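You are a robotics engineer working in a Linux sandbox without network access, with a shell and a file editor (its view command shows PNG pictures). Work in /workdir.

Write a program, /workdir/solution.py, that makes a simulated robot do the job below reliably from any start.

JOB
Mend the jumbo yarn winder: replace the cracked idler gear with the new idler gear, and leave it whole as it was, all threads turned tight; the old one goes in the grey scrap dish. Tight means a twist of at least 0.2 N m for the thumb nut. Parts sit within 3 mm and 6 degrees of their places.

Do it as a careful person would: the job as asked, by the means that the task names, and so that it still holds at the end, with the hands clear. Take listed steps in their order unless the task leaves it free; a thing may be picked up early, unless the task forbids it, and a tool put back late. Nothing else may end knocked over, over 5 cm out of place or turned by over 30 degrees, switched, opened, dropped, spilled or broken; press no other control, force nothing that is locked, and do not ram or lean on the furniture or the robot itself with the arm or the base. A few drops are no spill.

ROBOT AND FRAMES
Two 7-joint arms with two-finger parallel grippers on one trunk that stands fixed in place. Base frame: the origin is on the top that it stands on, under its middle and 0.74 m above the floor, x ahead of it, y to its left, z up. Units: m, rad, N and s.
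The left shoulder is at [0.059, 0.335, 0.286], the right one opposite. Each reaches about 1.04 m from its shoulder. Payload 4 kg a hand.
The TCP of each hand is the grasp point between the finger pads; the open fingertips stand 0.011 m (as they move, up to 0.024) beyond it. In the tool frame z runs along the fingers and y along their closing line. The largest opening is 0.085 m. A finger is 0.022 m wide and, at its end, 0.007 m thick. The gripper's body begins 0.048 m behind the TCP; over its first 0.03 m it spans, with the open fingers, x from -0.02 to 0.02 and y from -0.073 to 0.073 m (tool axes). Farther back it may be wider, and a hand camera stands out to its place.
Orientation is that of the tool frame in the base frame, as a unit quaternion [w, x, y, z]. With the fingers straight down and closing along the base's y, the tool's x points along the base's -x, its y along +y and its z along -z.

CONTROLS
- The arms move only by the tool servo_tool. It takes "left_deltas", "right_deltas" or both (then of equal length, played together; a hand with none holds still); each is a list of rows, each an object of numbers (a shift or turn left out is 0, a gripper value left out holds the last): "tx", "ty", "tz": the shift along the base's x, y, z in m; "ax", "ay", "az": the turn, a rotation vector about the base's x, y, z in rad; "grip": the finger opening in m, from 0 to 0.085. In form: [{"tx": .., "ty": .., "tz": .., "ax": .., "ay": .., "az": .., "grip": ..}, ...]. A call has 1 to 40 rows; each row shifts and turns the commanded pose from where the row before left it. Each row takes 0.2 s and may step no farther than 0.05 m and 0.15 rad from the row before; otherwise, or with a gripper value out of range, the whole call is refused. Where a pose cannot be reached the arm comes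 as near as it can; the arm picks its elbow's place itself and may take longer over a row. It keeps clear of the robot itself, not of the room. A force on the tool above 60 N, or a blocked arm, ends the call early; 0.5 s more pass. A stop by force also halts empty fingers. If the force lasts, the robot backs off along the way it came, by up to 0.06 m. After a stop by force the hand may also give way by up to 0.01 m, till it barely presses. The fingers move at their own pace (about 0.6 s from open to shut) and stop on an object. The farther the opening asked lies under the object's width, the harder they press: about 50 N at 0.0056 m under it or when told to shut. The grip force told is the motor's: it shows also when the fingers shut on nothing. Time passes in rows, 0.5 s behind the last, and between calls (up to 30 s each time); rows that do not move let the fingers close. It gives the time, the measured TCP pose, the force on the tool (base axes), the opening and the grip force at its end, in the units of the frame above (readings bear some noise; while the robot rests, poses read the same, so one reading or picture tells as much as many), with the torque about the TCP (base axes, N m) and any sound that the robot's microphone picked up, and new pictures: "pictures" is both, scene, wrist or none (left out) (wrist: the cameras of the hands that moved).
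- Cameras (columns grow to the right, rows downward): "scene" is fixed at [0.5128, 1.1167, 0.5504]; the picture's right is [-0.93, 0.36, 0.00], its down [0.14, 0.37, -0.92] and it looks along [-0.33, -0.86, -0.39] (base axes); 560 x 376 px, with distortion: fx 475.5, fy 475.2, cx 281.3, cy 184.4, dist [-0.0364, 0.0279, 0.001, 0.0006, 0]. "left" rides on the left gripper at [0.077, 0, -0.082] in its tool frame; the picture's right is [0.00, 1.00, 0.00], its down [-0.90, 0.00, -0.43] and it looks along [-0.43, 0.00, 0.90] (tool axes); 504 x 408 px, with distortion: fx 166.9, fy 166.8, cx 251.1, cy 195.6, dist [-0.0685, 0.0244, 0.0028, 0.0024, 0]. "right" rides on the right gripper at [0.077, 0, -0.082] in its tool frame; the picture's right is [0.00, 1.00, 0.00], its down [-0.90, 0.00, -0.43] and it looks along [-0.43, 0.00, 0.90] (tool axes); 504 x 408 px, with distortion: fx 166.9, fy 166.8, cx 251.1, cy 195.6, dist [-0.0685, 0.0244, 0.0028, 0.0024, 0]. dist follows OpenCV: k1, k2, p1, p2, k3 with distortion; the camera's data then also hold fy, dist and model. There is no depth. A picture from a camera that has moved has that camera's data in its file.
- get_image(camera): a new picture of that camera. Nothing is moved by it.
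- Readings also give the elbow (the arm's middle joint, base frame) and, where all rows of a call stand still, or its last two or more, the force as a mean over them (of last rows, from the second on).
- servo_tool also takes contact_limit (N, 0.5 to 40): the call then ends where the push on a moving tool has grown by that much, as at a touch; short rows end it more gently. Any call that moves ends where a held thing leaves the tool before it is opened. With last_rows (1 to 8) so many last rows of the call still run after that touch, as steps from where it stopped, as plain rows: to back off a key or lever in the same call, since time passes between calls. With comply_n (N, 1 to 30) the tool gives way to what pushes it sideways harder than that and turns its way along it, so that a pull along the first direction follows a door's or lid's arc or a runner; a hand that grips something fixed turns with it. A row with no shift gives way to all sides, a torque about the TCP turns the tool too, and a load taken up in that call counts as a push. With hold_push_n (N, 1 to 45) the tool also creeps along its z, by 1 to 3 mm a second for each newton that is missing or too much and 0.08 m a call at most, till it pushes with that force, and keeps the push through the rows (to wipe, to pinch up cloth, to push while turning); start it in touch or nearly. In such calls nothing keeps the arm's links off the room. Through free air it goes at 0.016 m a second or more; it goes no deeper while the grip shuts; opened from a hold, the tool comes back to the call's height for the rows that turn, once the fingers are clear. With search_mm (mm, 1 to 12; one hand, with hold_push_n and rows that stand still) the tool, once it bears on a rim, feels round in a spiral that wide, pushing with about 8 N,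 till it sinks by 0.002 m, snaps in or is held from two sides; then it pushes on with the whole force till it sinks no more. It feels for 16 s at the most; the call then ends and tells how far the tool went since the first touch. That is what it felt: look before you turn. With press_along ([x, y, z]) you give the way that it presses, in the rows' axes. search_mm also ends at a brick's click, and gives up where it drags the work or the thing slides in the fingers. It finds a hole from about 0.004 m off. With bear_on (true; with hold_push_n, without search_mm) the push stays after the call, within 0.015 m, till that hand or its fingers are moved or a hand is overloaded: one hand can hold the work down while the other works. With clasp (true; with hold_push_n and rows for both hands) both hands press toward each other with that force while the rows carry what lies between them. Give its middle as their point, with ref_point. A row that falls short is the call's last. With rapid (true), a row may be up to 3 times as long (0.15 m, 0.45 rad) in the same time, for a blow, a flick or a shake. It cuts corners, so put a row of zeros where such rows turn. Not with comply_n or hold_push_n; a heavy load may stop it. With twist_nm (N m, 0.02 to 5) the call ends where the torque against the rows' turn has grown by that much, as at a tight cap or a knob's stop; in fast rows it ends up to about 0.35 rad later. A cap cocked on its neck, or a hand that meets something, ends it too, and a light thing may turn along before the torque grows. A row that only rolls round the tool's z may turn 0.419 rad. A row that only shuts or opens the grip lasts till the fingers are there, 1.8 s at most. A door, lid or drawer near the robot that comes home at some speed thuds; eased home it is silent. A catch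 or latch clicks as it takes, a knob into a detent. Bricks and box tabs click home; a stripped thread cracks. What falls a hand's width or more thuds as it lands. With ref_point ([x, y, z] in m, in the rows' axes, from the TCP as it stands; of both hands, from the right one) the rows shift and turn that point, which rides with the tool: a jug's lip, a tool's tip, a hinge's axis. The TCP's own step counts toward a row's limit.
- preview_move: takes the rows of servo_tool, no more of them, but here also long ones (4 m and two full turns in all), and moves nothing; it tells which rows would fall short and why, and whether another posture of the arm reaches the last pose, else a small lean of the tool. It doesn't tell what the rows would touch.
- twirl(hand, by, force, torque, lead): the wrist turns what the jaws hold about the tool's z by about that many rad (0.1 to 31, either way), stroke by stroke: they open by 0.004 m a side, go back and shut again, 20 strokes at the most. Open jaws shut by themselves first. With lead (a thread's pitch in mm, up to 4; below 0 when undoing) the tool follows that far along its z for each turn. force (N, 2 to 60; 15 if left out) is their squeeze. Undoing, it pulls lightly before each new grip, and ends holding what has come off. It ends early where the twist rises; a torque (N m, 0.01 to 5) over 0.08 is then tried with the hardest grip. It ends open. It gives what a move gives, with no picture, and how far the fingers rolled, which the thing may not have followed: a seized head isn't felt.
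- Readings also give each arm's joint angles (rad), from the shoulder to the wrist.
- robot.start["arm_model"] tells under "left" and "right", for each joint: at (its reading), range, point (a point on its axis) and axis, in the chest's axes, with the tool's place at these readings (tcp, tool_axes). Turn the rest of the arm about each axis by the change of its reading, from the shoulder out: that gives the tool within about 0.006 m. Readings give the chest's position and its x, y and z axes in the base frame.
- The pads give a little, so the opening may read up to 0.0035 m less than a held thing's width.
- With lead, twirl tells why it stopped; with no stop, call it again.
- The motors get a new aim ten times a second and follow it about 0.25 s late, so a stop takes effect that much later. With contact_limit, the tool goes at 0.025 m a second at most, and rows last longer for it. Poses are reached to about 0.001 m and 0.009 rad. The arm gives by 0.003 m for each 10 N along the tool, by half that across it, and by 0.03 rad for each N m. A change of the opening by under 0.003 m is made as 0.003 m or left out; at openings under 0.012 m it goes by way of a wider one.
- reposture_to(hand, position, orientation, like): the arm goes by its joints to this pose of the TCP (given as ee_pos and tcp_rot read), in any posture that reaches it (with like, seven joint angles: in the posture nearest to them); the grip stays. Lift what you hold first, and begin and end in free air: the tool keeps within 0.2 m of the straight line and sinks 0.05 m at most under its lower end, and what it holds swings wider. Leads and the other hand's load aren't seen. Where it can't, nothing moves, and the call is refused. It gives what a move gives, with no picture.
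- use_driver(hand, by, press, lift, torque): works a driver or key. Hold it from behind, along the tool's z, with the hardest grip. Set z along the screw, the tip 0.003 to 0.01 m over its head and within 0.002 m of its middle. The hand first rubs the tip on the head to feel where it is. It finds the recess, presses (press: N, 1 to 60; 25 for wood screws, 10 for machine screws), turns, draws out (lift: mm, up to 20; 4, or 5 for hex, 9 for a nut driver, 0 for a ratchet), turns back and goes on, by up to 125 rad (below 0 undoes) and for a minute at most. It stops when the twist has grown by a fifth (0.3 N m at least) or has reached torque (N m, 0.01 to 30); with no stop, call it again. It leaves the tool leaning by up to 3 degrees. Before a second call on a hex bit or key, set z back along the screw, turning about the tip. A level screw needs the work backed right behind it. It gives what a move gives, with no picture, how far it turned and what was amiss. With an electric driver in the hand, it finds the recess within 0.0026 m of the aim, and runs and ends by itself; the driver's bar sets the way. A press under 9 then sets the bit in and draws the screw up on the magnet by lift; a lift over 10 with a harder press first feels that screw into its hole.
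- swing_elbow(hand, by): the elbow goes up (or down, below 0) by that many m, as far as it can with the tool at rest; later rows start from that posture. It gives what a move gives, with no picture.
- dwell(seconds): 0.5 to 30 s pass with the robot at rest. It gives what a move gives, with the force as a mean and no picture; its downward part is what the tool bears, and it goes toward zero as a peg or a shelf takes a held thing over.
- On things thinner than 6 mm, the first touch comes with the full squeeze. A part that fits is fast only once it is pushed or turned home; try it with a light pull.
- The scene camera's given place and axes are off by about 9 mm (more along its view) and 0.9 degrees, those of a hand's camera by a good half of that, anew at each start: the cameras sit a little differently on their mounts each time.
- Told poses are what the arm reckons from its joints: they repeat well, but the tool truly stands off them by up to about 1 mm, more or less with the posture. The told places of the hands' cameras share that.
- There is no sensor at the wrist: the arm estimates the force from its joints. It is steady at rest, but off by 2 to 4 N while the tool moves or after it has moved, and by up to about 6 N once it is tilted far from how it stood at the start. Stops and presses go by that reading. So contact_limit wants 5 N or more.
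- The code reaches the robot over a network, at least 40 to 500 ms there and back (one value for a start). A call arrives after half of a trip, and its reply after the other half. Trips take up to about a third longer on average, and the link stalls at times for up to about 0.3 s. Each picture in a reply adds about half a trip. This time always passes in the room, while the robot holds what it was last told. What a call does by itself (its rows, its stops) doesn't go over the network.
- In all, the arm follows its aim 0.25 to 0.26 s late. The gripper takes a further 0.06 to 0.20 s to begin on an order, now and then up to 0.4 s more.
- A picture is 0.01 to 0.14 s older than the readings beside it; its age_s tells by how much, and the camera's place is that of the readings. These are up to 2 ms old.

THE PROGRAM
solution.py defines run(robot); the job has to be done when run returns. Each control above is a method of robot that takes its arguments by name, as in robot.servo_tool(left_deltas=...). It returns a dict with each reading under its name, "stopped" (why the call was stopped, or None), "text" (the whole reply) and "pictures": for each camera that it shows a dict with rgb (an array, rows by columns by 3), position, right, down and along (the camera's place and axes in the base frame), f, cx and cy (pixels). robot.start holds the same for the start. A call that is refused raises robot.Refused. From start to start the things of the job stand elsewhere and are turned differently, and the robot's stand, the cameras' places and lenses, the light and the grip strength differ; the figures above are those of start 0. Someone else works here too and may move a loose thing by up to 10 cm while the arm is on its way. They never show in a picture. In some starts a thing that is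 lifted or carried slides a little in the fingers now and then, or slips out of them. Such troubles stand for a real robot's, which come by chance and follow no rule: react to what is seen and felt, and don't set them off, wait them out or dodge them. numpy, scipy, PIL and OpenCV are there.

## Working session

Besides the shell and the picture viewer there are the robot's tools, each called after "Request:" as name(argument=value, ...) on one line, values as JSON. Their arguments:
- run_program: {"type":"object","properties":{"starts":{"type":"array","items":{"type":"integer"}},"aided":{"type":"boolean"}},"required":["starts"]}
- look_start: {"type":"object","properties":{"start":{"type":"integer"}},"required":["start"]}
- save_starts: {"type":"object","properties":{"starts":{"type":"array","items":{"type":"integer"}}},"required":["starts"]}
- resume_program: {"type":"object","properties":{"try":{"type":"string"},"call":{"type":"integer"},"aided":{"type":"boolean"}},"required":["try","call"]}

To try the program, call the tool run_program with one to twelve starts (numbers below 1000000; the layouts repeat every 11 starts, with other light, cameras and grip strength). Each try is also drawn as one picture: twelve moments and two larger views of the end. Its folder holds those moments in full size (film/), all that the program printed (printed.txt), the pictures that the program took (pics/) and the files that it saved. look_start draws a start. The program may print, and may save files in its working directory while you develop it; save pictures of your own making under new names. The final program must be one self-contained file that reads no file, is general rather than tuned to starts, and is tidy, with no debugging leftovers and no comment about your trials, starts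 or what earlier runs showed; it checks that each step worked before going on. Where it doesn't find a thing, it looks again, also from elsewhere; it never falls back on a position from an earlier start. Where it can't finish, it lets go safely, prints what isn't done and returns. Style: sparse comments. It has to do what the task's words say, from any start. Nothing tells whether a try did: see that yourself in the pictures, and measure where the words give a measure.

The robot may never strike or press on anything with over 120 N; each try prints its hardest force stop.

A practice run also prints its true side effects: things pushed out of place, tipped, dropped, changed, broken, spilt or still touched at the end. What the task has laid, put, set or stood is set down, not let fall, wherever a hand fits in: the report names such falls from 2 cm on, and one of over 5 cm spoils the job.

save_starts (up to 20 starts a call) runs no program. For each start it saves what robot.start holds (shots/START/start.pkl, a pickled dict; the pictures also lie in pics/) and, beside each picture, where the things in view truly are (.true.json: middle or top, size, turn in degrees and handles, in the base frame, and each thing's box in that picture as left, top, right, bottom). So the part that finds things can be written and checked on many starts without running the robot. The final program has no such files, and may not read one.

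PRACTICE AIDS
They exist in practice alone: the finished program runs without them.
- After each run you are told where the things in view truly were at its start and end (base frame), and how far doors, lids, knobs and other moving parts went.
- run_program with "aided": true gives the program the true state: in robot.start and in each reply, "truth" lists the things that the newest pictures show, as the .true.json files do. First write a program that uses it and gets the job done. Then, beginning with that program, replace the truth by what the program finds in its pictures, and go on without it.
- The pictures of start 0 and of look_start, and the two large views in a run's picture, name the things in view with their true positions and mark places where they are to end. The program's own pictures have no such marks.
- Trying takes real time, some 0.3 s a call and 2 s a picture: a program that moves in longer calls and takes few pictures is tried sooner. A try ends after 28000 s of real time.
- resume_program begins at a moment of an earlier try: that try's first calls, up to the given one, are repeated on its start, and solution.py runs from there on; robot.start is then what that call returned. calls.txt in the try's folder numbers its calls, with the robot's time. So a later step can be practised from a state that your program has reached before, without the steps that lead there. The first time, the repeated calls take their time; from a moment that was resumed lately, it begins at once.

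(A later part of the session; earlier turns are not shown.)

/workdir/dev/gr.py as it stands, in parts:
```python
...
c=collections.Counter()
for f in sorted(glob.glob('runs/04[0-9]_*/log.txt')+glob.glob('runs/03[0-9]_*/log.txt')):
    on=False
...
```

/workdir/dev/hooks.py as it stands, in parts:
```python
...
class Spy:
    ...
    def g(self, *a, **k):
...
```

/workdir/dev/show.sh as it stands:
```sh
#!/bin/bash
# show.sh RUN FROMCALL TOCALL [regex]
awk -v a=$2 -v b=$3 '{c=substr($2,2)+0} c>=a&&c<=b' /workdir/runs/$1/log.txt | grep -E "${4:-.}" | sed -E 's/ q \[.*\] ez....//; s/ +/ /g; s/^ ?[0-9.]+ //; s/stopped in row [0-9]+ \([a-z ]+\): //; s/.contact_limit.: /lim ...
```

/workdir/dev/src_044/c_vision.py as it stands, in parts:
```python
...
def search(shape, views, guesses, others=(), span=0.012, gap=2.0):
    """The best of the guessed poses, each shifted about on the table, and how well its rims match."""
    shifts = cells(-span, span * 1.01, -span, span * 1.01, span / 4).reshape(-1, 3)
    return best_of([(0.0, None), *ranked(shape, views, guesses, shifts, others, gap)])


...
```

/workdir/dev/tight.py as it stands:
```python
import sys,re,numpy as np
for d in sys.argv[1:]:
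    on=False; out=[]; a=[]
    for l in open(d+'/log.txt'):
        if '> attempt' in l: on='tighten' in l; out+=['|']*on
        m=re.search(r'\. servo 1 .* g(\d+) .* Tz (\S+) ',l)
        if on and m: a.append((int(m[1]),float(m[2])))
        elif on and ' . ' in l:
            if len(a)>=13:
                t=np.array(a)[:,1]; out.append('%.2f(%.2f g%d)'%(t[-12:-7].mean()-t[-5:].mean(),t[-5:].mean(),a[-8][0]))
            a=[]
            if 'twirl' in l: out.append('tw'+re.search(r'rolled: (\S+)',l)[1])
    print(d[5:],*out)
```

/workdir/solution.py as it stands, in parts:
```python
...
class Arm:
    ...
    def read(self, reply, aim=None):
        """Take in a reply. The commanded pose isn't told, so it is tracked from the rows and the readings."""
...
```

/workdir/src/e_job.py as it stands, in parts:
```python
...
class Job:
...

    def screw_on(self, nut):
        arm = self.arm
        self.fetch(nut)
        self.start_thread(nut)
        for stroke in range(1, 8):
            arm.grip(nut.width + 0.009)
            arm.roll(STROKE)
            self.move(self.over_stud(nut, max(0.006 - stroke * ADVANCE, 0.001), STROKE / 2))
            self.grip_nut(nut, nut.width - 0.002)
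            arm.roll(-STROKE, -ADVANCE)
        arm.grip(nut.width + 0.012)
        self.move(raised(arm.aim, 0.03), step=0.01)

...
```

```bash
cd /workdir && W=200 dev/show.sh 045_start425 305 325 'servo|sight|aim_at|!!'; dev/py dev/tight.py runs/044* runs/045*
```

```text
c305 < sight v2 hold [-0.7 0.3 27.4][-0. -0. -0.]
c305 < aim_at_seat (520.4 187.7 93.4 y125.5 t0.0) 
c306 . servo 4 (521.1 187.5 98.2 y125.4 t0.3) w27.3 g39 F [0.3, 1.3, 1.7] Tz 0.14 
c307 . servo 9 {lim6} (520.3 186.9 93.1 y125.4 t0.3) w27.3 g39 F [-0.4, 0.9, 3.7] Tz 0.13 the force on the tool changed by as much as was asked; the commanded pose now lies on the row's line, as far a
c308 . servo 13 (520.2 186.5 92.4 y-161.1 t0.5) w27.3 g39 F [-0.7, -1.9, 1.5] Tz 0.13 
c309 . servo 8 {lim7.5} (520.3 186.5 92.4 y-161.4 t0.3) w27.3 g39 F [0.0, -0.3, 1.6] Tz 0.1 the force on the tool changed by as much as was asked; the commanded pose now lies on the row's line, as far
c310 . servo 1 (520.3 186.5 92.4 y-161.4 t0.3) w27.3 g39 F [0.3, -2.2, 1.5] Tz 0.08 
c311 . servo 1 (520.9 187.7 92.8 y-160.8 t0.5) w36.5 g0 F [0.8, -0.3, 2.0] Tz 0.12 
c312 . servo 13 (521.6 187.1 93.0 y126.0 t0.6) w36.5 g0 F [1.2, 1.5, 1.5] Tz 0.07 
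c313 . servo 1 (520.7 188.4 92.7 y125.8 t0.1) w36.5 g0 F [1.4, -0.4, 1.9] Tz 0.1 
c314 . servo 1 (520.1 187.3 92.5 y125.7 t0.1) w26.7 g18 F [-0.8, -0.9, 3.1] Tz 0.13 
c315 . servo 13 (520.3 186.4 92.3 y-161.1 t0.3) w26.7 g18 F [-2.6, -1.7, 0.6] Tz 0.07 
c316 . servo 1 (520.5 186.4 92.4 y-161.2 t0.3) w35.9 g0 F [2.4, 0.5, -0.5] Tz 0.04 
c317 . servo 13 (520.9 187.3 91.9 y125.9 t0.3) w35.9 g0 F [5.1, 1.6, 0.8] Tz 0.07 
c318 . servo 1 (520.8 187.8 91.5 y125.6 t0.2) w35.9 g0 F [4.9, 2.0, -0.2] Tz 0.12 
c319 . servo 1 (520.1 187.3 91.6 y125.5 t0.3) w26.7 g17 F [2.6, -1.9, 0.0] Tz 0.1 
c320 . servo 13 (520.6 186.6 91.1 y-161.1 t0.3) w26.7 g17 F [0.7, -2.4, 2.6] Tz 0.03 
c321 . servo 1 (520.7 186.6 91.1 y-161.2 t0.3) w35.9 g0 F [2.8, -0.5, 1.1] Tz 0.05 
c322 . servo 13 (520.6 187.9 90.3 y125.5 t0.3) w35.9 g0 F [3.3, -0.8, 0.6] Tz 0.06 
c323 . servo 1 (520.5 188.2 90.3 y125.4 t0.2) w35.9 g0 F [3.3, -0.8, 0.7] Tz 0.07 
c324 . servo 1 (519.9 187.5 90.1 y125.7 t0.1) w27.3 g16 F [-1.7, -1.6, 1.8] Tz 0.11 
c325 . servo 13 (519.9 186.3 89.2 y-161.5 t0.2) w27.3 g19 F [-3.4, -2.0, 0.7] Tz 0.11 
044_start416 | 0.16(0.03 g40) 0.22(0.09 g40) | 0.39(-0.09 g40)
044_start422 | 0.32(0.06 g45) | 0.25(0.08 g45)
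044_start423 | 0.32(0.03 g38) | 0.22(0.08 g38)
044_start424 | 0.28(0.02 g44) | 0.25(0.01 g44)
044_start425 | 0.30(0.06 g38) | 0.16(0.07 g39) 0.20(0.03 g39)
044_start426 | 0.28(0.02 g50) | 0.37(-0.03 g49)
044_start427 | 0.30(-0.02 g40) | 0.17(0.05 g40) 0.26(-0.02 g40)
044_start428 | 0.24(0.22 g39) | 0.35(0.16 g39)
044_start429 | 0.28(0.16 g37) | 0.36(0.05 g38)
044_start430 | 0.16(-0.09 g39) 0.15(-0.02 g39) 0.14(-0.23 g39) 0.26(-0.11 g39) | 0.38(-0.16 g39)
044_start431 | 0.25(-0.04 g44) | 0.22(-0.08 g44)
044_start432 | 0.28(0.10 g38) | 0.25(0.11 g38)
045_start425 | 0.34(0.07 g39) | 0.32(0.04 g39)
```

```bash
cd /workdir && cat src/a_geom.py src/b_models.py
```

```text
"""Replace the cracked idler gear of the jumbo yarn winder."""
from contextlib import suppress
from copy import copy
from itertools import product

import cv2
import numpy as np
from scipy.sparse import csr_matrix
from scipy.sparse.csgraph import dijkstra
from scipy.spatial import ConvexHull
from scipy.spatial.transform import Rotation

UP = np.array([0.0, 0.0, 1.0])


class Failed(Exception):
    pass


class Hemmed(Failed):
    """The hand has no room to take a part."""

    def __init__(self, part):
        super().__init__(f'the hand does not get at the {part.name}')
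        self.part = part


class Anew(Exception):
    """A part has got away or does not sit right in the fingers: the step has to begin again."""


# ---------------------------------------------------------------- poses

def pose(shift=(0, 0, 0), turn=(0, 0, 0)):
    T = np.eye(4)
    T[:3, :3] = Rotation.from_rotvec(turn).as_matrix()
    T[:3, 3] = shift
    return T


def flat(x=0.0, y=0.0, z=0.0, yaw=0.0):
    return pose((x, y, z), (0, 0, yaw))


def apply(T, points):
    return np.asarray(points, float) @ T[:3, :3].T + T[:3, 3]


def rotvec(T):
    return Rotation.from_matrix(T[:3, :3]).as_rotvec()


def yaw_of(T):
    return np.arctan2(T[1, 0], T[0, 0])


def tilt_of(T):
    return np.arccos(np.clip(T[2, 2], -1, 1))


def apart(A, B):
    return norm(A[:3, 3] - B[:3, 3])


def wrap(angle, period=2 * np.pi):
    return (angle + period / 2) % period - period / 2


def heading(angle):
    return np.array([np.cos(angle), np.sin(angle), 0.0])


def unit(v):
    return v / np.maximum(np.linalg.norm(v, axis=-1, keepdims=True), 1e-12)


def best_of(scored):
    return max(scored, key=lambda option: option[0])


inv, norm = np.linalg.inv, np.linalg.norm
UPSIDE_DOWN, END_TO_END = pose(turn=(np.pi, 0, 0)), pose(turn=(np.pi / 2, 0, 0))


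# ---------------------------------------------------------------- shapes

def drum(radius, z0, z1, x=0.0, y=0.0, top=None, sides=24):
    a = np.arange(sides) * 2 * np.pi / sides
    return np.array([(x + r * np.cos(t), y + r * np.sin(t), z)
                     for r, z in ((radius, z0), (top or radius, z1)) for t in a])


def slab(x0, x1, y0, y1, z0, z1, corner=0.0):
    return np.vstack([drum(corner, z0, z1, x, y, sides=16)
                      for x in (x0 + corner, x1 - corner) for y in (y0 + corner, y1 - corner)])


def cog(count, root, tip, z0, z1, paint, flank=(0.0021, 0.0019, 0.0008)):
    edge = zip((root - 0.001, (root + tip) / 2, tip), flank)
    tooth = np.array([(r, s * w, z) for r, w in edge for s in (-1, 1) for z in (z0, z1)])
    teeth = [apply(flat(yaw=2 * np.pi * k / count), tooth) for k in range(count)]
    return [(solid, paint) for solid in teeth + [drum(root, z0, z1, sides=2 * count)]]


class Shape:
    """A rigid thing as a union of convex, painted solids."""

    def __init__(self, solids):
        self.solids = solids
        self.paints = np.array([paint for _, paint in solids])
        self.corners = np.vstack([points for points, _ in solids])
        planes, ends, sides, owner = [], [], [], []
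        for k, (points, _) in enumerate(solids):
            hull = ConvexHull(points)
            planes.append(np.unique(hull.equations.round(7), axis=0))
            for j in range(3):
                other = hull.neighbors[:, j]
                sharp = (other > np.arange(len(other))) & (norm(hull.equations - hull.equations[other], axis=1) > 1e-6)
                ends.append(points[np.delete(hull.simplices, j, 1)][sharp])
                sides.append(np.stack([hull.equations, hull.equations[other]], 1)[sharp])
                owner += [k] * sharp.sum()
        self.first = np.cumsum([0] + [len(p) for p in planes[:-1]])
        self.planes, self.ends, self.sides = np.vstack(planes), np.vstack(ends), np.vstack(sides)
        self.owner = np.array(owner)

    def cloud(self):
        """Points spread over the solids, close enough to test them against a map of heights."""
        middles = np.array([points.mean(0) for points, _ in self.solids])[self.owner]
        rims = np.linspace(self.ends[:, 0], self.ends[:, 1], 8)
        points = np.vstack([*rims, *((rims + middles) / 2)])
        kept = np.unique((points / 0.006).round(), axis=0, return_index=True)[1]
        return np.unique(np.vstack([points[kept], self.corners]), axis=0)

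    def distance(self, points):
        """About how far the nearest of the points lies outside; below zero inside."""
        return np.maximum.reduceat(points @ self.planes[:, :3].T + self.planes[:, 3], self.first, 1).min()

    def crossings(self, eye, points, margin):
        """Per ray and solid: whether it is hit, and the share of the way to the point at which it is entered."""
        height = self.planes @ np.r_[eye, 1] - margin
        rate = (points - eye) @ self.planes[:, :3].T
        share = -height / np.where(np.abs(rate) < 1e-12, 1e-12, rate)
        enter = np.maximum.reduceat(np.where(rate < -1e-12, share, 0), self.first, 1)
        leave = np.minimum.reduceat(np.where(rate < -1e-12, np.inf, share), self.first, 1)
        return enter < leave, enter

    def silhouette(self, eye, spacing):
        """Points on the rims of the solids as seen from eye, with their outward ways and solids."""
        facing = self.sides @ np.r_[eye, 1] > 0
        rim = np.flatnonzero(facing[:, 0] != facing[:, 1])
        a, b = self.ends[rim, 0], self.ends[rim, 1]
        out = np.cross(unit(a - eye), b - a)
        run = np.r_[0, np.cumsum(norm(out, axis=1))]
        at = np.arange(spacing / 2, run[-1], spacing)
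        k = np.searchsorted(run, at) - 1
        out = unit(out) * np.sign((out * self.sides[rim, :, :3].sum(1)).sum(1))[:, None]
        share = (at - run[k]) / (run[k + 1] - run[k])
        return a[k] + share[:, None] * (b - a)[k], out[k], self.owner[rim[k]]


class Thing:
    """A shape at the pose T. It looks the same after 1 / folds of a turn."""

    def __init__(self, name, shape, T=None, folds=1):
        self.name, self.shape, self.T, self.folds = name, shape, T, folds
        self.paint = shape.paints[0]
        self.radius = norm(shape.corners[:, :2], axis=1).max()
        self.height = shape.corners[:, 2].max()
        self.fine_turn = min(0.005 / self.radius, np.pi / 2 / folds)
        self.seated = False

    def at(self, T):
        twin = copy(self)
        twin.T = T
        return twin


class Part(Thing):
    """A thing to be handled.

    Upright, the TCP takes it at grasp (in its own frame), the jaws closing along its y on width. Lying otherwise, it
    is taken across a waist: a frame and the width along its y. It is free of the winder once it is rise above its
    seat. The rough shape leaves out what is too fine to search for."""

    def __init__(self, name, shape, seat, folds, grasp, width, rise, waists, rough=None, is_round=True):
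        super().__init__(name, shape, folds=folds)
        self.seat, self.grasp, self.width, self.rise = seat, grasp, width, rise
        self.waists, self.rough, self.is_round = waists, rough or shape, is_round
        self.cloud = shape.cloud()
        self.middle = self.cloud.mean(0)
        self.size = norm(self.cloud - self.middle, axis=1).max()

    def centre(self):
        return apply(self.T, self.middle)

    def stands(self):
        return tilt_of(self.T) < 0.25 and abs(self.T[2, 3]) < 0.006


# ---------------------------------------------------------------- the winder, about its idler pin, x toward the spindle

# Mean and spread of log(red / green), log(blue / green) and log(green), with the table as the reference.
PAINTS = {name: np.float32(tone) for name, tone in {
    'table': ((-0.12, -0.28, 4.9), (0.05, 0.055, 0.6)),
    'green': ((-0.65, -0.55, 4.6), (0.22, 0.2, 0.6)),
    'white': ((0.03, -0.12, 5.4), (0.04, 0.08, 0.3)),
    'grey': ((0.07, -0.06, 4.8), (0.045, 0.05, 0.4)),
    'wood': ((0.24, -0.5, 5.15), (0.08, 0.15, 0.35)),
    'brown': ((0.45, -0.35, 4.25), (0.14, 0.12, 0.4)),
    'brass': ((0.35, -1.1, 4.3), (0.18, 0.35, 0.5)),
    'yellow': ((0.15, -1.1, 5.0), (0.08, 0.3, 0.4)),
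    'dark': ((0.1, -0.12, 3.9), (0.1, 0.12, 0.45)),
}.items()}
ANY_WAY, LEVEL = (0.01, 0.01, 0.01, 0.3, 0.3, 0.3), (0.01, 0.01, 0.01, 0, 0, 0.3)
ON_TABLE, ON_SEAT = (0.01, 0.01, 0.0005, 0, 0, 0.2), (0.0006, 0.0006, 0.0005, 0, 0, 0.2)
MOUNT_SLACK = np.array([0.004] * 3 + [0.008] * 3)

STUDS = (-0.05, 0.05)
BASE = [(slab(-0.1816, 0.148, -0.0747, 0.0747, 0.0015, 0.0176, 0.02), 'wood')]
FRAME = Shape(BASE + [(drum(0.0054, 0.0176, 0.0202, x, y, sides=12), 'dark')
                      for x in (-0.165, 0.1082) for y in (-0.058, 0.058)]
              + [(drum(0.0093, 0.0176, 0.05, 0, y), 'wood') for y in STUDS]
              + [(drum(0.003, 0.05, 0.068, 0, y, sides=8), 'plain') for y in STUDS]
              + [(drum(0.0103, 0.0176, 0.0205), 'dark'), (drum(0.004, 0.02, 0.059, sides=8), 'plain'),
                 (drum(0.004, 0.018, 0.155, 0.13, 0.05, top=0.008, sides=8), 'plain')])
CRANK = Shape(cog(30, 0.0546, 0.063, 0.022, 0.034, 'white')
              + [(drum(0.0075, 0.0446, 0.0584), 'dark'), (drum(0.011, 0.035, 0.087, -0.042, sides=8), 'plain')])
SPINDLE = Shape(cog(10, 0.015, 0.0232, 0.022, 0.034, 'white')
                + [(drum(0.01, 0.035, 0.063, top=0.008), 'plain'),
                   (slab(-0.005, 0.005, -0.005, 0.005, 0.063, 0.079), 'plain')])
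BRIDGE = Shape([(slab(-0.0147, 0.0147, -0.0638, 0.0638, 0.0003, 0.0102, 0.006), 'brown'),
                (slab(0, 0.0632, -0.0147, 0.0147, 0.0003, 0.0102, 0.006), 'brown')])
NUT = Shape([(drum(0.0129, 0.007, 0.016), 'brass'), (drum(0.008, 0, 0.007), 'brass')])
CONE = pose((0.0007, 0, 0.0324), (0, 0.2, 0))
HEAD = Shape([(drum(0.0217, 0.0005, 0.03), 'wood'), (apply(CONE, drum(0.0468, 0, 0.0035, sides=40)), 'wood'),
              (apply(CONE, drum(0.0183, 0.0035, 0.0893, top=0.0132)), 'wood')])
DISH_FLOOR, DISH_BLOCK = 0.003, slab(-0.055, 0.055, -0.055, 0.055, 0, 0.022, 0.012)
DISH_WALLS = slab(0.052, 0.055, -0.044, 0.044, 0, 0.022), DISH_BLOCK[(DISH_BLOCK[:, :2] > 0.042).all(1)]
DISH = Shape([(apply(flat(yaw=k * np.pi / 2), wall), 'grey') for wall in DISH_WALLS for k in range(4)]
             + [(DISH_BLOCK * (0.96, 0.96, DISH_FLOOR / 0.022), 'grey')])

CRANK_SEAT, SPINDLE_SEAT = flat(-0.0866), flat(0.0466, yaw=np.pi / 10)
GEAR_SEAT, BRIDGE_SEAT, HEAD_SEAT = flat(z=0.021), flat(z=0.05), SPINDLE_SEAT @ flat(z=0.063)
NUT_SEATS = [flat(0, y, 0.06) for y in STUDS]


def joined(*placed):
    return Shape([(apply(T, points), paint) for shape, T in placed for points, paint in shape.solids])


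SKETCH = joined((Shape(BASE), flat()), (Shape([(drum(0.059, 0.021, 0.035), 'white')]), CRANK_SEAT),
                (BRIDGE, BRIDGE_SEAT), (HEAD, HEAD_SEAT))


def winding_head():
    waists = [(CONE @ flat(z=0.045), 0.032), (CONE @ flat(z=0.07), 0.029), (flat(z=0.014), 0.0434)]
    return Part('winding head', HEAD, HEAD_SEAT, 1, (0.0155, 0, 0.087), 0.0325, 0.016, waists)


def thumb_nut(seat):
    waists = [(flat(z=0.0115), 0.027), (flat(z=0.008) @ END_TO_END, 0.016)]
    return Part('thumb nut', NUT, seat, 16, (0, 0, 0.0275), 0.027, 0.008, waists)


def gear_bridge():
    waists = [(flat(x, y, 0.0052, np.pi / 2 * (y != 0)), 0.03) for x, y in ((0.034, 0), (0, 0.036), (0, -0.036))]
    return Part('gear bridge', BRIDGE, BRIDGE_SEAT, 1, (0.031, 0, 0.0255), 0.03, 0.029, waists, is_round=False)


def idler_gear(name, paint):
    hub = [(drum(0.0114, 0.01, 0.0285), paint)]
    shape, rough = cog(13, 0.021, 0.0291, 0.0014, 0.012, paint), [(drum(0.026, 0.0014, 0.012), paint)]
    waists = [(flat(z=0.0067), 0.0575), (flat(z=0.021), 0.0236), (flat(z=0.0143) @ END_TO_END, 0.0285)]
    return Part(name, Shape(shape + hub), GEAR_SEAT, 13, (0, 0, 0.041), 0.0236, 0.038, waists, Shape(rough + hub))


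def fingertip(opening):
    return np.interp(opening, (0.018, 0.04, 0.06, 0.085), (0.0244, 0.0226, 0.0191, 0.0109))


def gripper(opening):
    tip, y = fingertip(opening), opening / 2
    finger = np.vstack([slab(-0.0115, 0.0115, y, y + 0.008, tip - 0.001, tip),
                        slab(-0.0115, 0.0115, y, y + 0.015, tip - 0.038, tip - 0.018)])
    link = np.vstack([slab(-0.015, 0.015, y, y + 0.022, tip - 0.05, tip - 0.036),
                      slab(-0.021, 0.021, 0.012, 0.073, -0.09, -0.055)])
    body = np.vstack([slab(-0.02, 0.02, -0.04, 0.04, -0.06, -0.048), drum(0.04, -0.12, -0.08, sides=12)])
    return Shape([(points * (1, side, 1), 'dark') for points in (finger, link) for side in (1, -1)] + [(body, 'dark')])


def hand_cloud(opening):
    camera = slab(0.055, 0.108, -0.022, 0.022, -0.12, -0.068)
    return Shape(gripper(opening).solids + [(camera, 'dark'), (drum(0.06, -0.3, -0.13, sides=12), 'white')]).cloud()
```

```bash
cd /workdir && cat src/c_vision.py; cat dev/build.sh
```

```text
# ---------------------------------------------------------------- pictures

def sample(image, uv, how=cv2.INTER_LINEAR):
    uv = np.asarray(uv, np.float32)
    rows = uv.reshape(-1, uv.shape[-2], 2)
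    return cv2.remap(image, rows, None, how).reshape(uv.shape[:-1] + image.shape[2:])


class View:
    """A picture with its camera; mount is the shared correction of where that camera sits."""

    def __init__(self, picture, mount, blockers=()):
        axes = np.stack([picture['right'], picture['down'], picture['along']], 1)
        self.told = pose(picture['position'], Rotation.from_matrix(axes).as_rotvec())
        self.mount, self.blockers = mount, list(blockers)
        self.focal = np.array([picture['f'], picture['fy']])
        self.centre = np.array([picture['cx'], picture['cy']])
        self.dist = picture['dist']
        rgb = cv2.GaussianBlur(picture['rgb'].astype(np.float32), (0, 0), 0.7)
        self.size = np.array(rgb.shape[1::-1])
        r, g, b = cv2.split(rgb)
        light = (r + g + b) / 3
        bands = cv2.merge([light, 2 * (r - g), 1.5 * (b - g)])
        level = cv2.GaussianBlur(light, (0, 0), 3)[..., None] + 40
        self.slopes = [cv2.Scharr(bands, -1, dx, 1 - dx) / 32 / level for dx in (1, 0)]
        log = np.log(rgb + 4)
        tone = np.dstack([log[..., 0] - log[..., 1], log[..., 2] - log[..., 1], log[..., 1]])
        green = (np.abs(tone[..., :2] - PAINTS['table'][0][:2]) < 0.13).all(-1)
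        if green.sum() > 1000:
            tone += np.float32(PAINTS['table'][0] - np.median(tone[green], 0))
        self.tone = tone
        odds = {name: np.exp(-0.5 * (((tone - mean) / spread) ** 2).sum(-1)) / np.sqrt(np.prod(spread))
                for name, (mean, spread) in PAINTS.items()}
        total = sum(odds.values()) + 0.1
        self.paint = {name: np.float32(o / total) for name, o in odds.items()}
        self.paint['grey'] += self.paint['dark']
        self.paint['wood'] = np.maximum(self.paint['wood'], np.clip((r - 225) / 10, 0, 1))  # sunlight bleaches it
        self.paint['bare'] = np.float32((self.paint['table'] > 0.3) | (g > 240))
        self.paint['tinted'] = np.maximum(self.paint['table'], (np.abs(tone[..., :2] + (0.1, 0.38)) < 0.25).all(-1))
        self.paint['glare'] = cv2.dilate(cv2.erode(np.float32(g > 240), np.ones((19, 19))), np.ones((27, 27)))
        self.hollow = np.clip((1 - (light + 2) / (np.float32(cv2.medianBlur(np.uint8(light), 11)) + 2)) / 0.3, 0, 1)

    def camera(self, nudge=np.zeros(6)):
        return self.told @ pose(*np.split(self.mount + nudge, 2))

    def project(self, points, camera=None):
        p = apply(inv(self.camera() if camera is None else camera), points)
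        x, y = np.moveaxis(np.clip(p[..., :2] / np.maximum(p[..., 2:], 1e-3), -9, 9), -1, 0)
        k1, k2, p1, p2, k3 = self.dist
        r = x * x + y * y
        gain = 1 + r * (k1 + r * (k2 + r * k3))
        return np.stack([x * gain + 2 * p1 * x * y + p2 * (r + 2 * x * x),
                         y * gain + p1 * (r + 2 * y * y) + 2 * p2 * x * y], -1) * self.focal + self.centre

    def sees(self, points, others=(), margin=0.001):
        eye, uv = self.camera()[:3, 3], self.project(points)
        clear = ((uv > 4) & (uv < self.size - 5)).all(-1)
        for thing in self.blockers + list(others):
            back = inv(thing.T)
            hit, enter = thing.shape.crossings(apply(back, eye), apply(back, points[clear]), margin)
            clear[clear] = ~(hit & (enter < 1)).any(1)
        return clear

    def single_out(self, paint, things):
        """Mark as 'new' what neither the table nor these things explain, and let that stand for the paint."""
        solids = [(apply(thing.T, points), own) for thing in things for points, own in thing.shape.solids]
        names, back = ['table', *sorted({own for _, own in solids})], inv(self.camera())
        drawn = np.zeros(self.tone.shape[:2], np.uint8)
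        for points, own in sorted(solids, key=lambda solid: solid[0][:, 2].max()):
            if (apply(back, points)[:, 2] > 0.01).all():
                cv2.fillConvexPoly(drawn, cv2.convexHull(self.project(points).astype(np.int32)), names.index(own))
        known, alike = np.zeros((2, *drawn.shape), np.float32)
        plain = {'table': np.maximum(self.paint['table'], self.paint['bare'] * self.paint['glare']), 'plain': 1}
        for k in np.unique(drawn):
            near = cv2.dilate(np.uint8(drawn == k), np.ones((5, 5)))
            off = (((self.tone - np.median(self.tone[drawn == k], 0)) / (0.2, 0.3, 1.0)) ** 2).sum(-1)
            known = np.maximum(known, np.float32(near * plain.get(names[k], np.clip(1.5 - off / 2, 0, 1))))
            alike += near * (names[k] == paint)
        own = np.clip(2 * self.paint[paint] - 0.4, 0, 1)
        self.paint['new'], self.paint[paint] = np.maximum(1 - known, own - alike), np.maximum(1 - known, own)

    def outline(self, shape, T, others=(), spacing=2.5):
        """The rim points of a shape that should show as edges: points (its frame), normals (picture), paints."""
        eye = self.camera()[:3, 3]
        pixel = norm(T[:3, 3] - eye) / self.focal[0]
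        points, out, owner = shape.silhouette(apply(inv(T), eye), spacing * pixel)
        world, paints = apply(T, points), shape.paints[owner]
        keep = self.sees(world) & (paints != 'plain')
        for other, place in [(shape, T)] + [(t.shape, t.T) for t in others]:
            back, k = inv(place), np.flatnonzero(keep)
            hit, enter = other.crossings(apply(back, eye), apply(back, world[k]), 0.0008)
            hides = (1 - enter) * norm(world[k] - eye, axis=1)[:, None] > 0.002
            if place is T:
                hides |= shape.paints == paints[k, None]
                hides[np.arange(len(k)), owner[k]] = False
            keep[k] = ~(hit & hides).any(1)
        points, out, world = points[keep], out[keep] @ T[:3, :3].T, world[keep]
        uv = self.project(world)
        along = unit(self.project(world + 1e-4 * np.cross(out, unit(world - eye))) - uv)
        normal = along[:, ::-1] * (1, -1)
        normal *= np.sign(((self.project(world + 1e-4 * out) - uv) * normal).sum(1))[:, None]
        return points, normal, paints[keep]

    def edges(self, uv, normal, paints, gap=2.0):
        """At uv (..., n, 2): the slope across each rim, and how far its paint lies inside and not outside."""
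        slope = sum(sample(s, uv, cv2.INTER_CUBIC) * normal[:, k, None] for k, s in enumerate(self.slopes))
        step = np.zeros(uv.shape[:-1])
        for name in set(paints):
            k = paints == name
            inside, outside = (sample(self.paint[name], uv[..., k, :] + s * normal[k]) for s in (-gap, gap))
            step[..., k] = inside - outside
        return norm(slope, axis=-1), step

    def match(self, thing, others, reach):
        points, normal, paints = self.outline(thing.shape, thing.T, others)
        if len(points) < 5:
            return None
        uv = self.project(apply(thing.T, points))
        offsets = np.arange(-reach - 0.5, reach + 0.6, 0.5)
        slope, step = self.edges(uv + offsets[:, None, None] * normal, normal, paints)
        peak = (slope[1:-1] >= slope[:-2]) & (slope[1:-1] > slope[2:])
        worth = (slope / (slope + 0.04) * (0.3 + 0.7 * np.maximum(step, 0)))[1:-1] * peak
        best = (worth * np.exp(-0.5 * (offsets[1:-1, None] / reach) ** 2)).argmax(0)
        k = np.arange(len(points))
        a, b, c = (slope[best + j, k] for j in range(3))
        offset = offsets[best + 1] + 0.25 * np.clip((a - c) / np.minimum(a - 2 * b + c, -1e-9), -1, 1)
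        return points, uv + offset[:, None] * normal, normal, worth[best, k]


def fit(things, views, slack, others=(), reaches=(4, 3, 2, 1.5), frame=None, calibrate=False):
    """Move things as one (and the camera's mount) till their rims lie on edges; gives the share of rim that does.

    slack is how far they are expected to be off, along and about the axes of frame."""
    frame = things[0].T if frame is None else frame
    local = [inv(frame) @ thing.T for thing in things]
    slack = np.r_[slack, MOUNT_SLACK * calibrate]
    free, x, share = np.flatnonzero(slack), np.zeros(12), 0.0
    mount = views[0].mount

    def misses(x):
        T = frame @ pose(x[:3], x[3:6])
        return np.concatenate([((view.project(apply(T @ own, points), view.camera(x[6:])) - edge) * normal).sum(1)
                               for view, own, points, edge, normal, _ in found])

    for reach in reaches:
        found = [(view, own, *match) for view in views for thing, own in zip(things, local)
                 if (match := view.match(thing, [t for t in (*things, *others) if t is not thing], reach))]
        if not found:
            return 0.0
        worth = np.concatenate([match[-1] for match in found])
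        slopes = np.stack([(misses(x + 1e-5 * np.eye(12)[k]) - misses(x)) / 1e-5 for k in free], 1)
        for scale in (1.0, 0.6, 0.4, 0.3):
            miss = misses(x)
            weight = worth / (1 + (miss / (scale * reach)) ** 2) ** 2
            prior = (x + np.r_[np.zeros(6), mount])[free] / slack[free] ** 2
            x[free] -= np.linalg.solve(slopes.T * weight @ slopes + np.diag(slack[free] ** -2),
                                       slopes.T @ (weight * miss) + prior)
        share = np.mean(np.minimum(worth / 0.3, 1) * (np.abs(misses(x)) < 1))
        for thing, own in zip(things, local):
            thing.T = frame @ pose(x[:3], x[3:6]) @ own
        mount += x[6:]
        x[6:] = 0
    return share


def cells(x0, x1, y0, y1, pitch):
    return np.stack(np.meshgrid(np.arange(x0, x1, pitch), np.arange(y0, y1, pitch), [0.0], indexing='ij'), -1)[:, :, 0]


def painted(views, paint, points, others=()):
    """Per view and point: how much the picture shows that paint there, or nan where it doesn't show the point."""
    line = points.reshape(-1, 3)
    maps = [np.where(view.sees(line, others).reshape(points.shape[:2]),
                     sample(view.paint[paint], view.project(points)), np.nan) for view in views]
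    return np.array(maps)


def patches(views, paint, radius, heights, centre, span, others=()):
    """The places at these heights where a patch of that paint and size is seen, the plainest first."""
    pitch = max(radius / 5, 0.004)
    grid, worths = cells(centre[0] - span, centre[0] + span, centre[1] - span, centre[1] + span, pitch), []
    for height in heights:
        maps = painted(views, paint, grid + height * UP, others)
        mean = np.nansum(maps, 0) / (np.isfinite(maps).sum(0) + 0.5)
        worths.append(np.subtract(*(cv2.GaussianBlur(mean, (0, 0), blur * radius / pitch) for blur in (0.6, 1.5))))
    worth, grid[..., 2] = np.max(worths, 0), np.array(heights)[np.argmax(worths, 0)]
    peaks = (worth >= cv2.dilate(worth, np.ones((7, 7)))) & (worth > 0.02)
    return grid[peaks][np.argsort(-worth[peaks])]


def ranked(shape, views, guesses, shifts, others, gap):
    """Each guessed pose at its best shift, with how well its rims match there; the best first."""
    found = []
    for T in guesses:
        total, count = np.zeros(len(shifts)), 10.0
        for view in views:
            points, normal, paints = view.outline(shape, T, others, spacing=1.5 * gap)
            if len(points) > 4:
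                uv = view.project(apply(T, points) + shifts[:, None])
                slope, step = view.edges(uv, normal, paints, gap)
                total += (0.7 * step + 0.3 * slope / (slope + 0.04)).sum(1)
                count += len(points)
        found.append((total.max() / count, pose(shifts[total.argmax()]) @ T))
    return sorted(found, key=lambda option: -option[0])


def search(shape, views, guesses, others=(), span=0.012, gap=2.0):
    """The best of the guessed poses, each shifted about on the table, and how well its rims match."""
    shifts = cells(-span, span * 1.01, -span, span * 1.01, span / 4).reshape(-1, 3)
    return best_of([(0.0, None), *ranked(shape, views, guesses, shifts, others, gap)])


def turns(spot, folds, step, rest=np.eye(4)):
    return [flat(*spot[:2], 0, yaw) @ rest for yaw in np.arange(0, 2 * np.pi / folds - 1e-6, step)]


def cube(span, count):
    return np.stack(np.meshgrid(*[np.linspace(-span, span, count)] * 3), -1).reshape(-1, 3)


def tumbles(count):
    """Turns spread evenly over all the ways to lie."""
    k = np.arange(count) + 0.5
    angles = np.stack([2.399963 * k, np.arccos(1 - 2 * k / count), 2.602581 * k], 1)
    return [pose(turn=turn) for turn in Rotation.from_euler('ZYZ', angles).as_rotvec()]


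def likeness(part, views, others):
    """What speaks for a part's pose besides its rims: it shows there, rests on something, and its bore is dark."""
    points = apply(part.T, part.cloud)
    gap = min(points[:, 2].min(), *(thing.shape.distance(apply(inv(thing.T), points)) for thing in others))
    shown = painted(views, part.paint, points[None], others)
    dark = []
    for view in views if part.folds > 1 else ():
        for z, out in ((0.0, -0.002), (part.height, 0.002)):
            if view.sees(apply(part.T, [(0, 0, z + out)]), [part, *others])[0]:
                dark += list(sample(view.hollow, view.project(apply(part.T, [(0, 0, z)]))))
    is_twin = any(norm(thing.centre() - part.centre()) < 0.01 for thing in others if thing.shape is part.shape)
    return (0.15 * np.mean(dark or 0) - 30 * max(0, abs(gap) - 0.0015) - is_twin
            - max(0, 0.65 - np.nansum(shown) / (np.isfinite(shown).sum() + 0.2 * len(points))))


def any_pose(part, views, spot, others):
    """The pose, however tilted, in which a part near that spot suits the pictures best, after how well it does."""
    def about(point, turns):
        return [pose(point) @ T @ pose(-part.middle) for T in turns]

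    def refined(guesses, slack=ANY_WAY, bonus=0.0):
        trial = part.at(ranked(part.shape, views, guesses, cube(gap * pixel, 5), (), 2.0)[0][1])
        share = fit([trial], views, slack, others, (gap + 1, gap, 3, 2, 1.5), trial.T @ pose(part.middle))
        return share + likeness(trial, views, others) + bonus, trial.T

    pixel = np.mean([norm(spot - view.told[:3, 3]) / view.focal[0] for view in views])
    gap, axis = max(2.0, part.size / 10 / pixel), part.waists[0][0]
    spins = [axis @ T @ inv(axis) for T in turns((0, 0), part.folds, 1 / part.folds if part.is_round else 7)]
    over = axis @ UPSIDE_DOWN @ inv(axis)
    guesses = about(spot, tumbles(200 if part.is_round else 800))
    starts = ranked(part.rough, views, guesses, cube(0.004 + 0.35 * part.size, 7), (), gap)[:8]
    best = best_of(refined([T @ spin for spin in spins]) for _, T in starts)
    levels = [about(apply(best[1], part.middle), turns((0, 0), part.folds, part.fine_turn, side))
              for side in (np.eye(4), UPSIDE_DOWN)]
    score, T = best_of([best, refined([best[1] @ over @ spin for spin in spins]),
                        *(refined(guesses, LEVEL, 0.1) for guesses in levels)])
    return score, T @ over if not part.is_round and tilt_of(T) > np.pi / 2 else T
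#!/bin/bash
cd /workdir; cat src/[a-z]_*.py > solution.py
[ "$1" = clean ] || cat dev/hooks.py >> solution.py
[ -f "$1" ] && cat "$1" >> solution.py
python3 -m py_compile solution.py; rm -rf __pycache__
```

```bash
cd /workdir && cat > dev/st.py <<'E'
import re,glob,numpy as np
rows=[];zs=[]
for f in sorted(glob.glob('runs/04[0-9]_*/log.txt')):
    on=False;cur=None
    for l in open(f):
        if '> attempt' in l:
            if cur and len(cur)==7: rows.append(cur); zs.append(cz)
            on='screw_on' in l; cur=[]; cz=[]
        m=re.search(r'servo +13 \(\S+ \S+ (\S+) .* g(1\d|2\d) .*Tz (\S+)',re.sub(' +',' ',l))
        if on and m: cur.append(float(m[3])); cz.append(float(m[1]))
r=np.array(rows); print(r.shape, r.mean(0).round(3), r.std(0).round(3)); print(np.mean(zs,0).round(1))
d=r-r[:,:4].mean(1,keepdims=True); print(d.mean(0).round(3), d.std(0).round(3)); print(np.sort(d[:,6]).round(2))
E
dev/py dev/st.py; cat dev/tight.py; dev/py dev/tight.py runs/04[0-3]* | grep -oE '\| [0-9.-]+' | tr -d '| ' | sort -n | tr '\n' ' '
```

```text
(81, 7) [0.013 0.023 0.005 0.004 0.018 0.007 0.084] [0.122 0.105 0.122 0.111 0.109 0.118 0.119]
[91.9 90.6 89.8 89.3 88.1 87.2 87.7]
[ 0.002  0.012 -0.006 -0.007  0.006 -0.004  0.072] [0.064 0.064 0.075 0.07  0.093 0.076 0.097]
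[-0.23 -0.22 -0.12 -0.11 -0.1  -0.06 -0.04 -0.04 -0.03 -0.03 -0.02 -0.02
 -0.02 -0.01 -0.01 -0.01 -0.   -0.    0.    0.01  0.01  0.01  0.01  0.02
  0.02  0.02  0.03  0.03  0.05  0.06  0.06  0.06  0.06  0.07  0.07  0.07
  0.07  0.08  0.08  0.08  0.08  0.09  0.09  0.09  0.09  0.09  0.09  0.09
  0.1   0.1   0.1   0.11  0.11  0.11  0.12  0.12  0.12  0.13  0.14  0.14
  0.15  0.15  0.15  0.15  0.15  0.15  0.16  0.16  0.17  0.17  0.18  0.18
  0.19  0.2   0.2   0.2   0.21  0.23  0.25  0.25  0.28]
import sys,re,numpy as np
for d in sys.argv[1:]:
    on=False; out=[]; a=[]
    for l in open(d+'/log.txt'):
        if '> attempt' in l: on='tighten' in l; out+=['|']*on
        m=re.search(r'\. servo 1 .* g(\d+) .* Tz (\S+) ',l)
        if on and m: a.append((int(m[1]),float(m[2])))
        elif on and ' . ' in l:
            if len(a)>=13:
                t=np.array(a)[:,1]; out.append('%.2f(%.2f g%d)'%(t[-12:-7].mean()-t[-5:].mean(),t[-5:].mean(),a[-8][0]))
            a=[]
            if 'twirl' in l: out.append('tw'+re.search(r'rolled: (\S+)',l)[1])
    print(d[5:],*out)
0.18 0.18 0.20 0.21 0.21 0.22 0.23 0.23 0.23 0.24 0.24 0.25 0.25 0.27 0.27 0.27 0.28 0.28 0.29 0.29 0.29 0.30 0.31 0.31 0.31 0.31 0.31 0.31 0.31 0.32 0.32 0.32 0.32 0.33 0.33 0.33 0.33 0.33 0.34 0.34 0.34 0.35 0.36 0.36 0.37 0.37 0.37 0.38 0.38 0.39 0.39 0.40 0.40 0.41 0.41 0.46 
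```

```bash
cd /workdir && dev/build.sh clean && wc solution.py && awk 'length>120' solution.py | wc -l && grep -nE "truth|pickle|open\(|print\(" solution.py; python3 - <<'E'
import ast,re,collections
s=open('/workdir/solution.py').read(); t=ast.parse(s)
names=set()
for n in ast.walk(t):
    if isinstance(n,(ast.FunctionDef,ast.ClassDef)): names.add(n.name)
    if isinstance(n,ast.Name) and isinstance(n.ctx,ast.Store): names.add(n.id)
    if isinstance(n,ast.Attribute) and isinstance(n.ctx,ast.Store): names.add(n.attr)
    if isinstance(n,ast.arg): names.add(n.arg)
c=collections.Counter(re.findall(r'\w+',s))
print([n for n in names if c[n]<2])
for f in ast.walk(t):
    if isinstance(f,ast.FunctionDef):
        st={n.id for n in ast.walk(f) if isinstance(n,ast.Name) and isinstance(n.ctx,ast.Store)}|{a.arg for a in f.args.args}
        ld={n.id for n in ast.walk(f) if isinstance(n,ast.Name) and isinstance(n.ctx,ast.Load)}
        if st-ld-{'_','self'}: print(f.name,st-ld-{'_','self'})
E
cp solution.py dev/final_046.py
```

```text
 1689 10143 86723 solution.py
0
1688:        print(f'Stopped because {reason}. Not done:', '; '.join(step[0] for step in job.steps_left()))
[]
```

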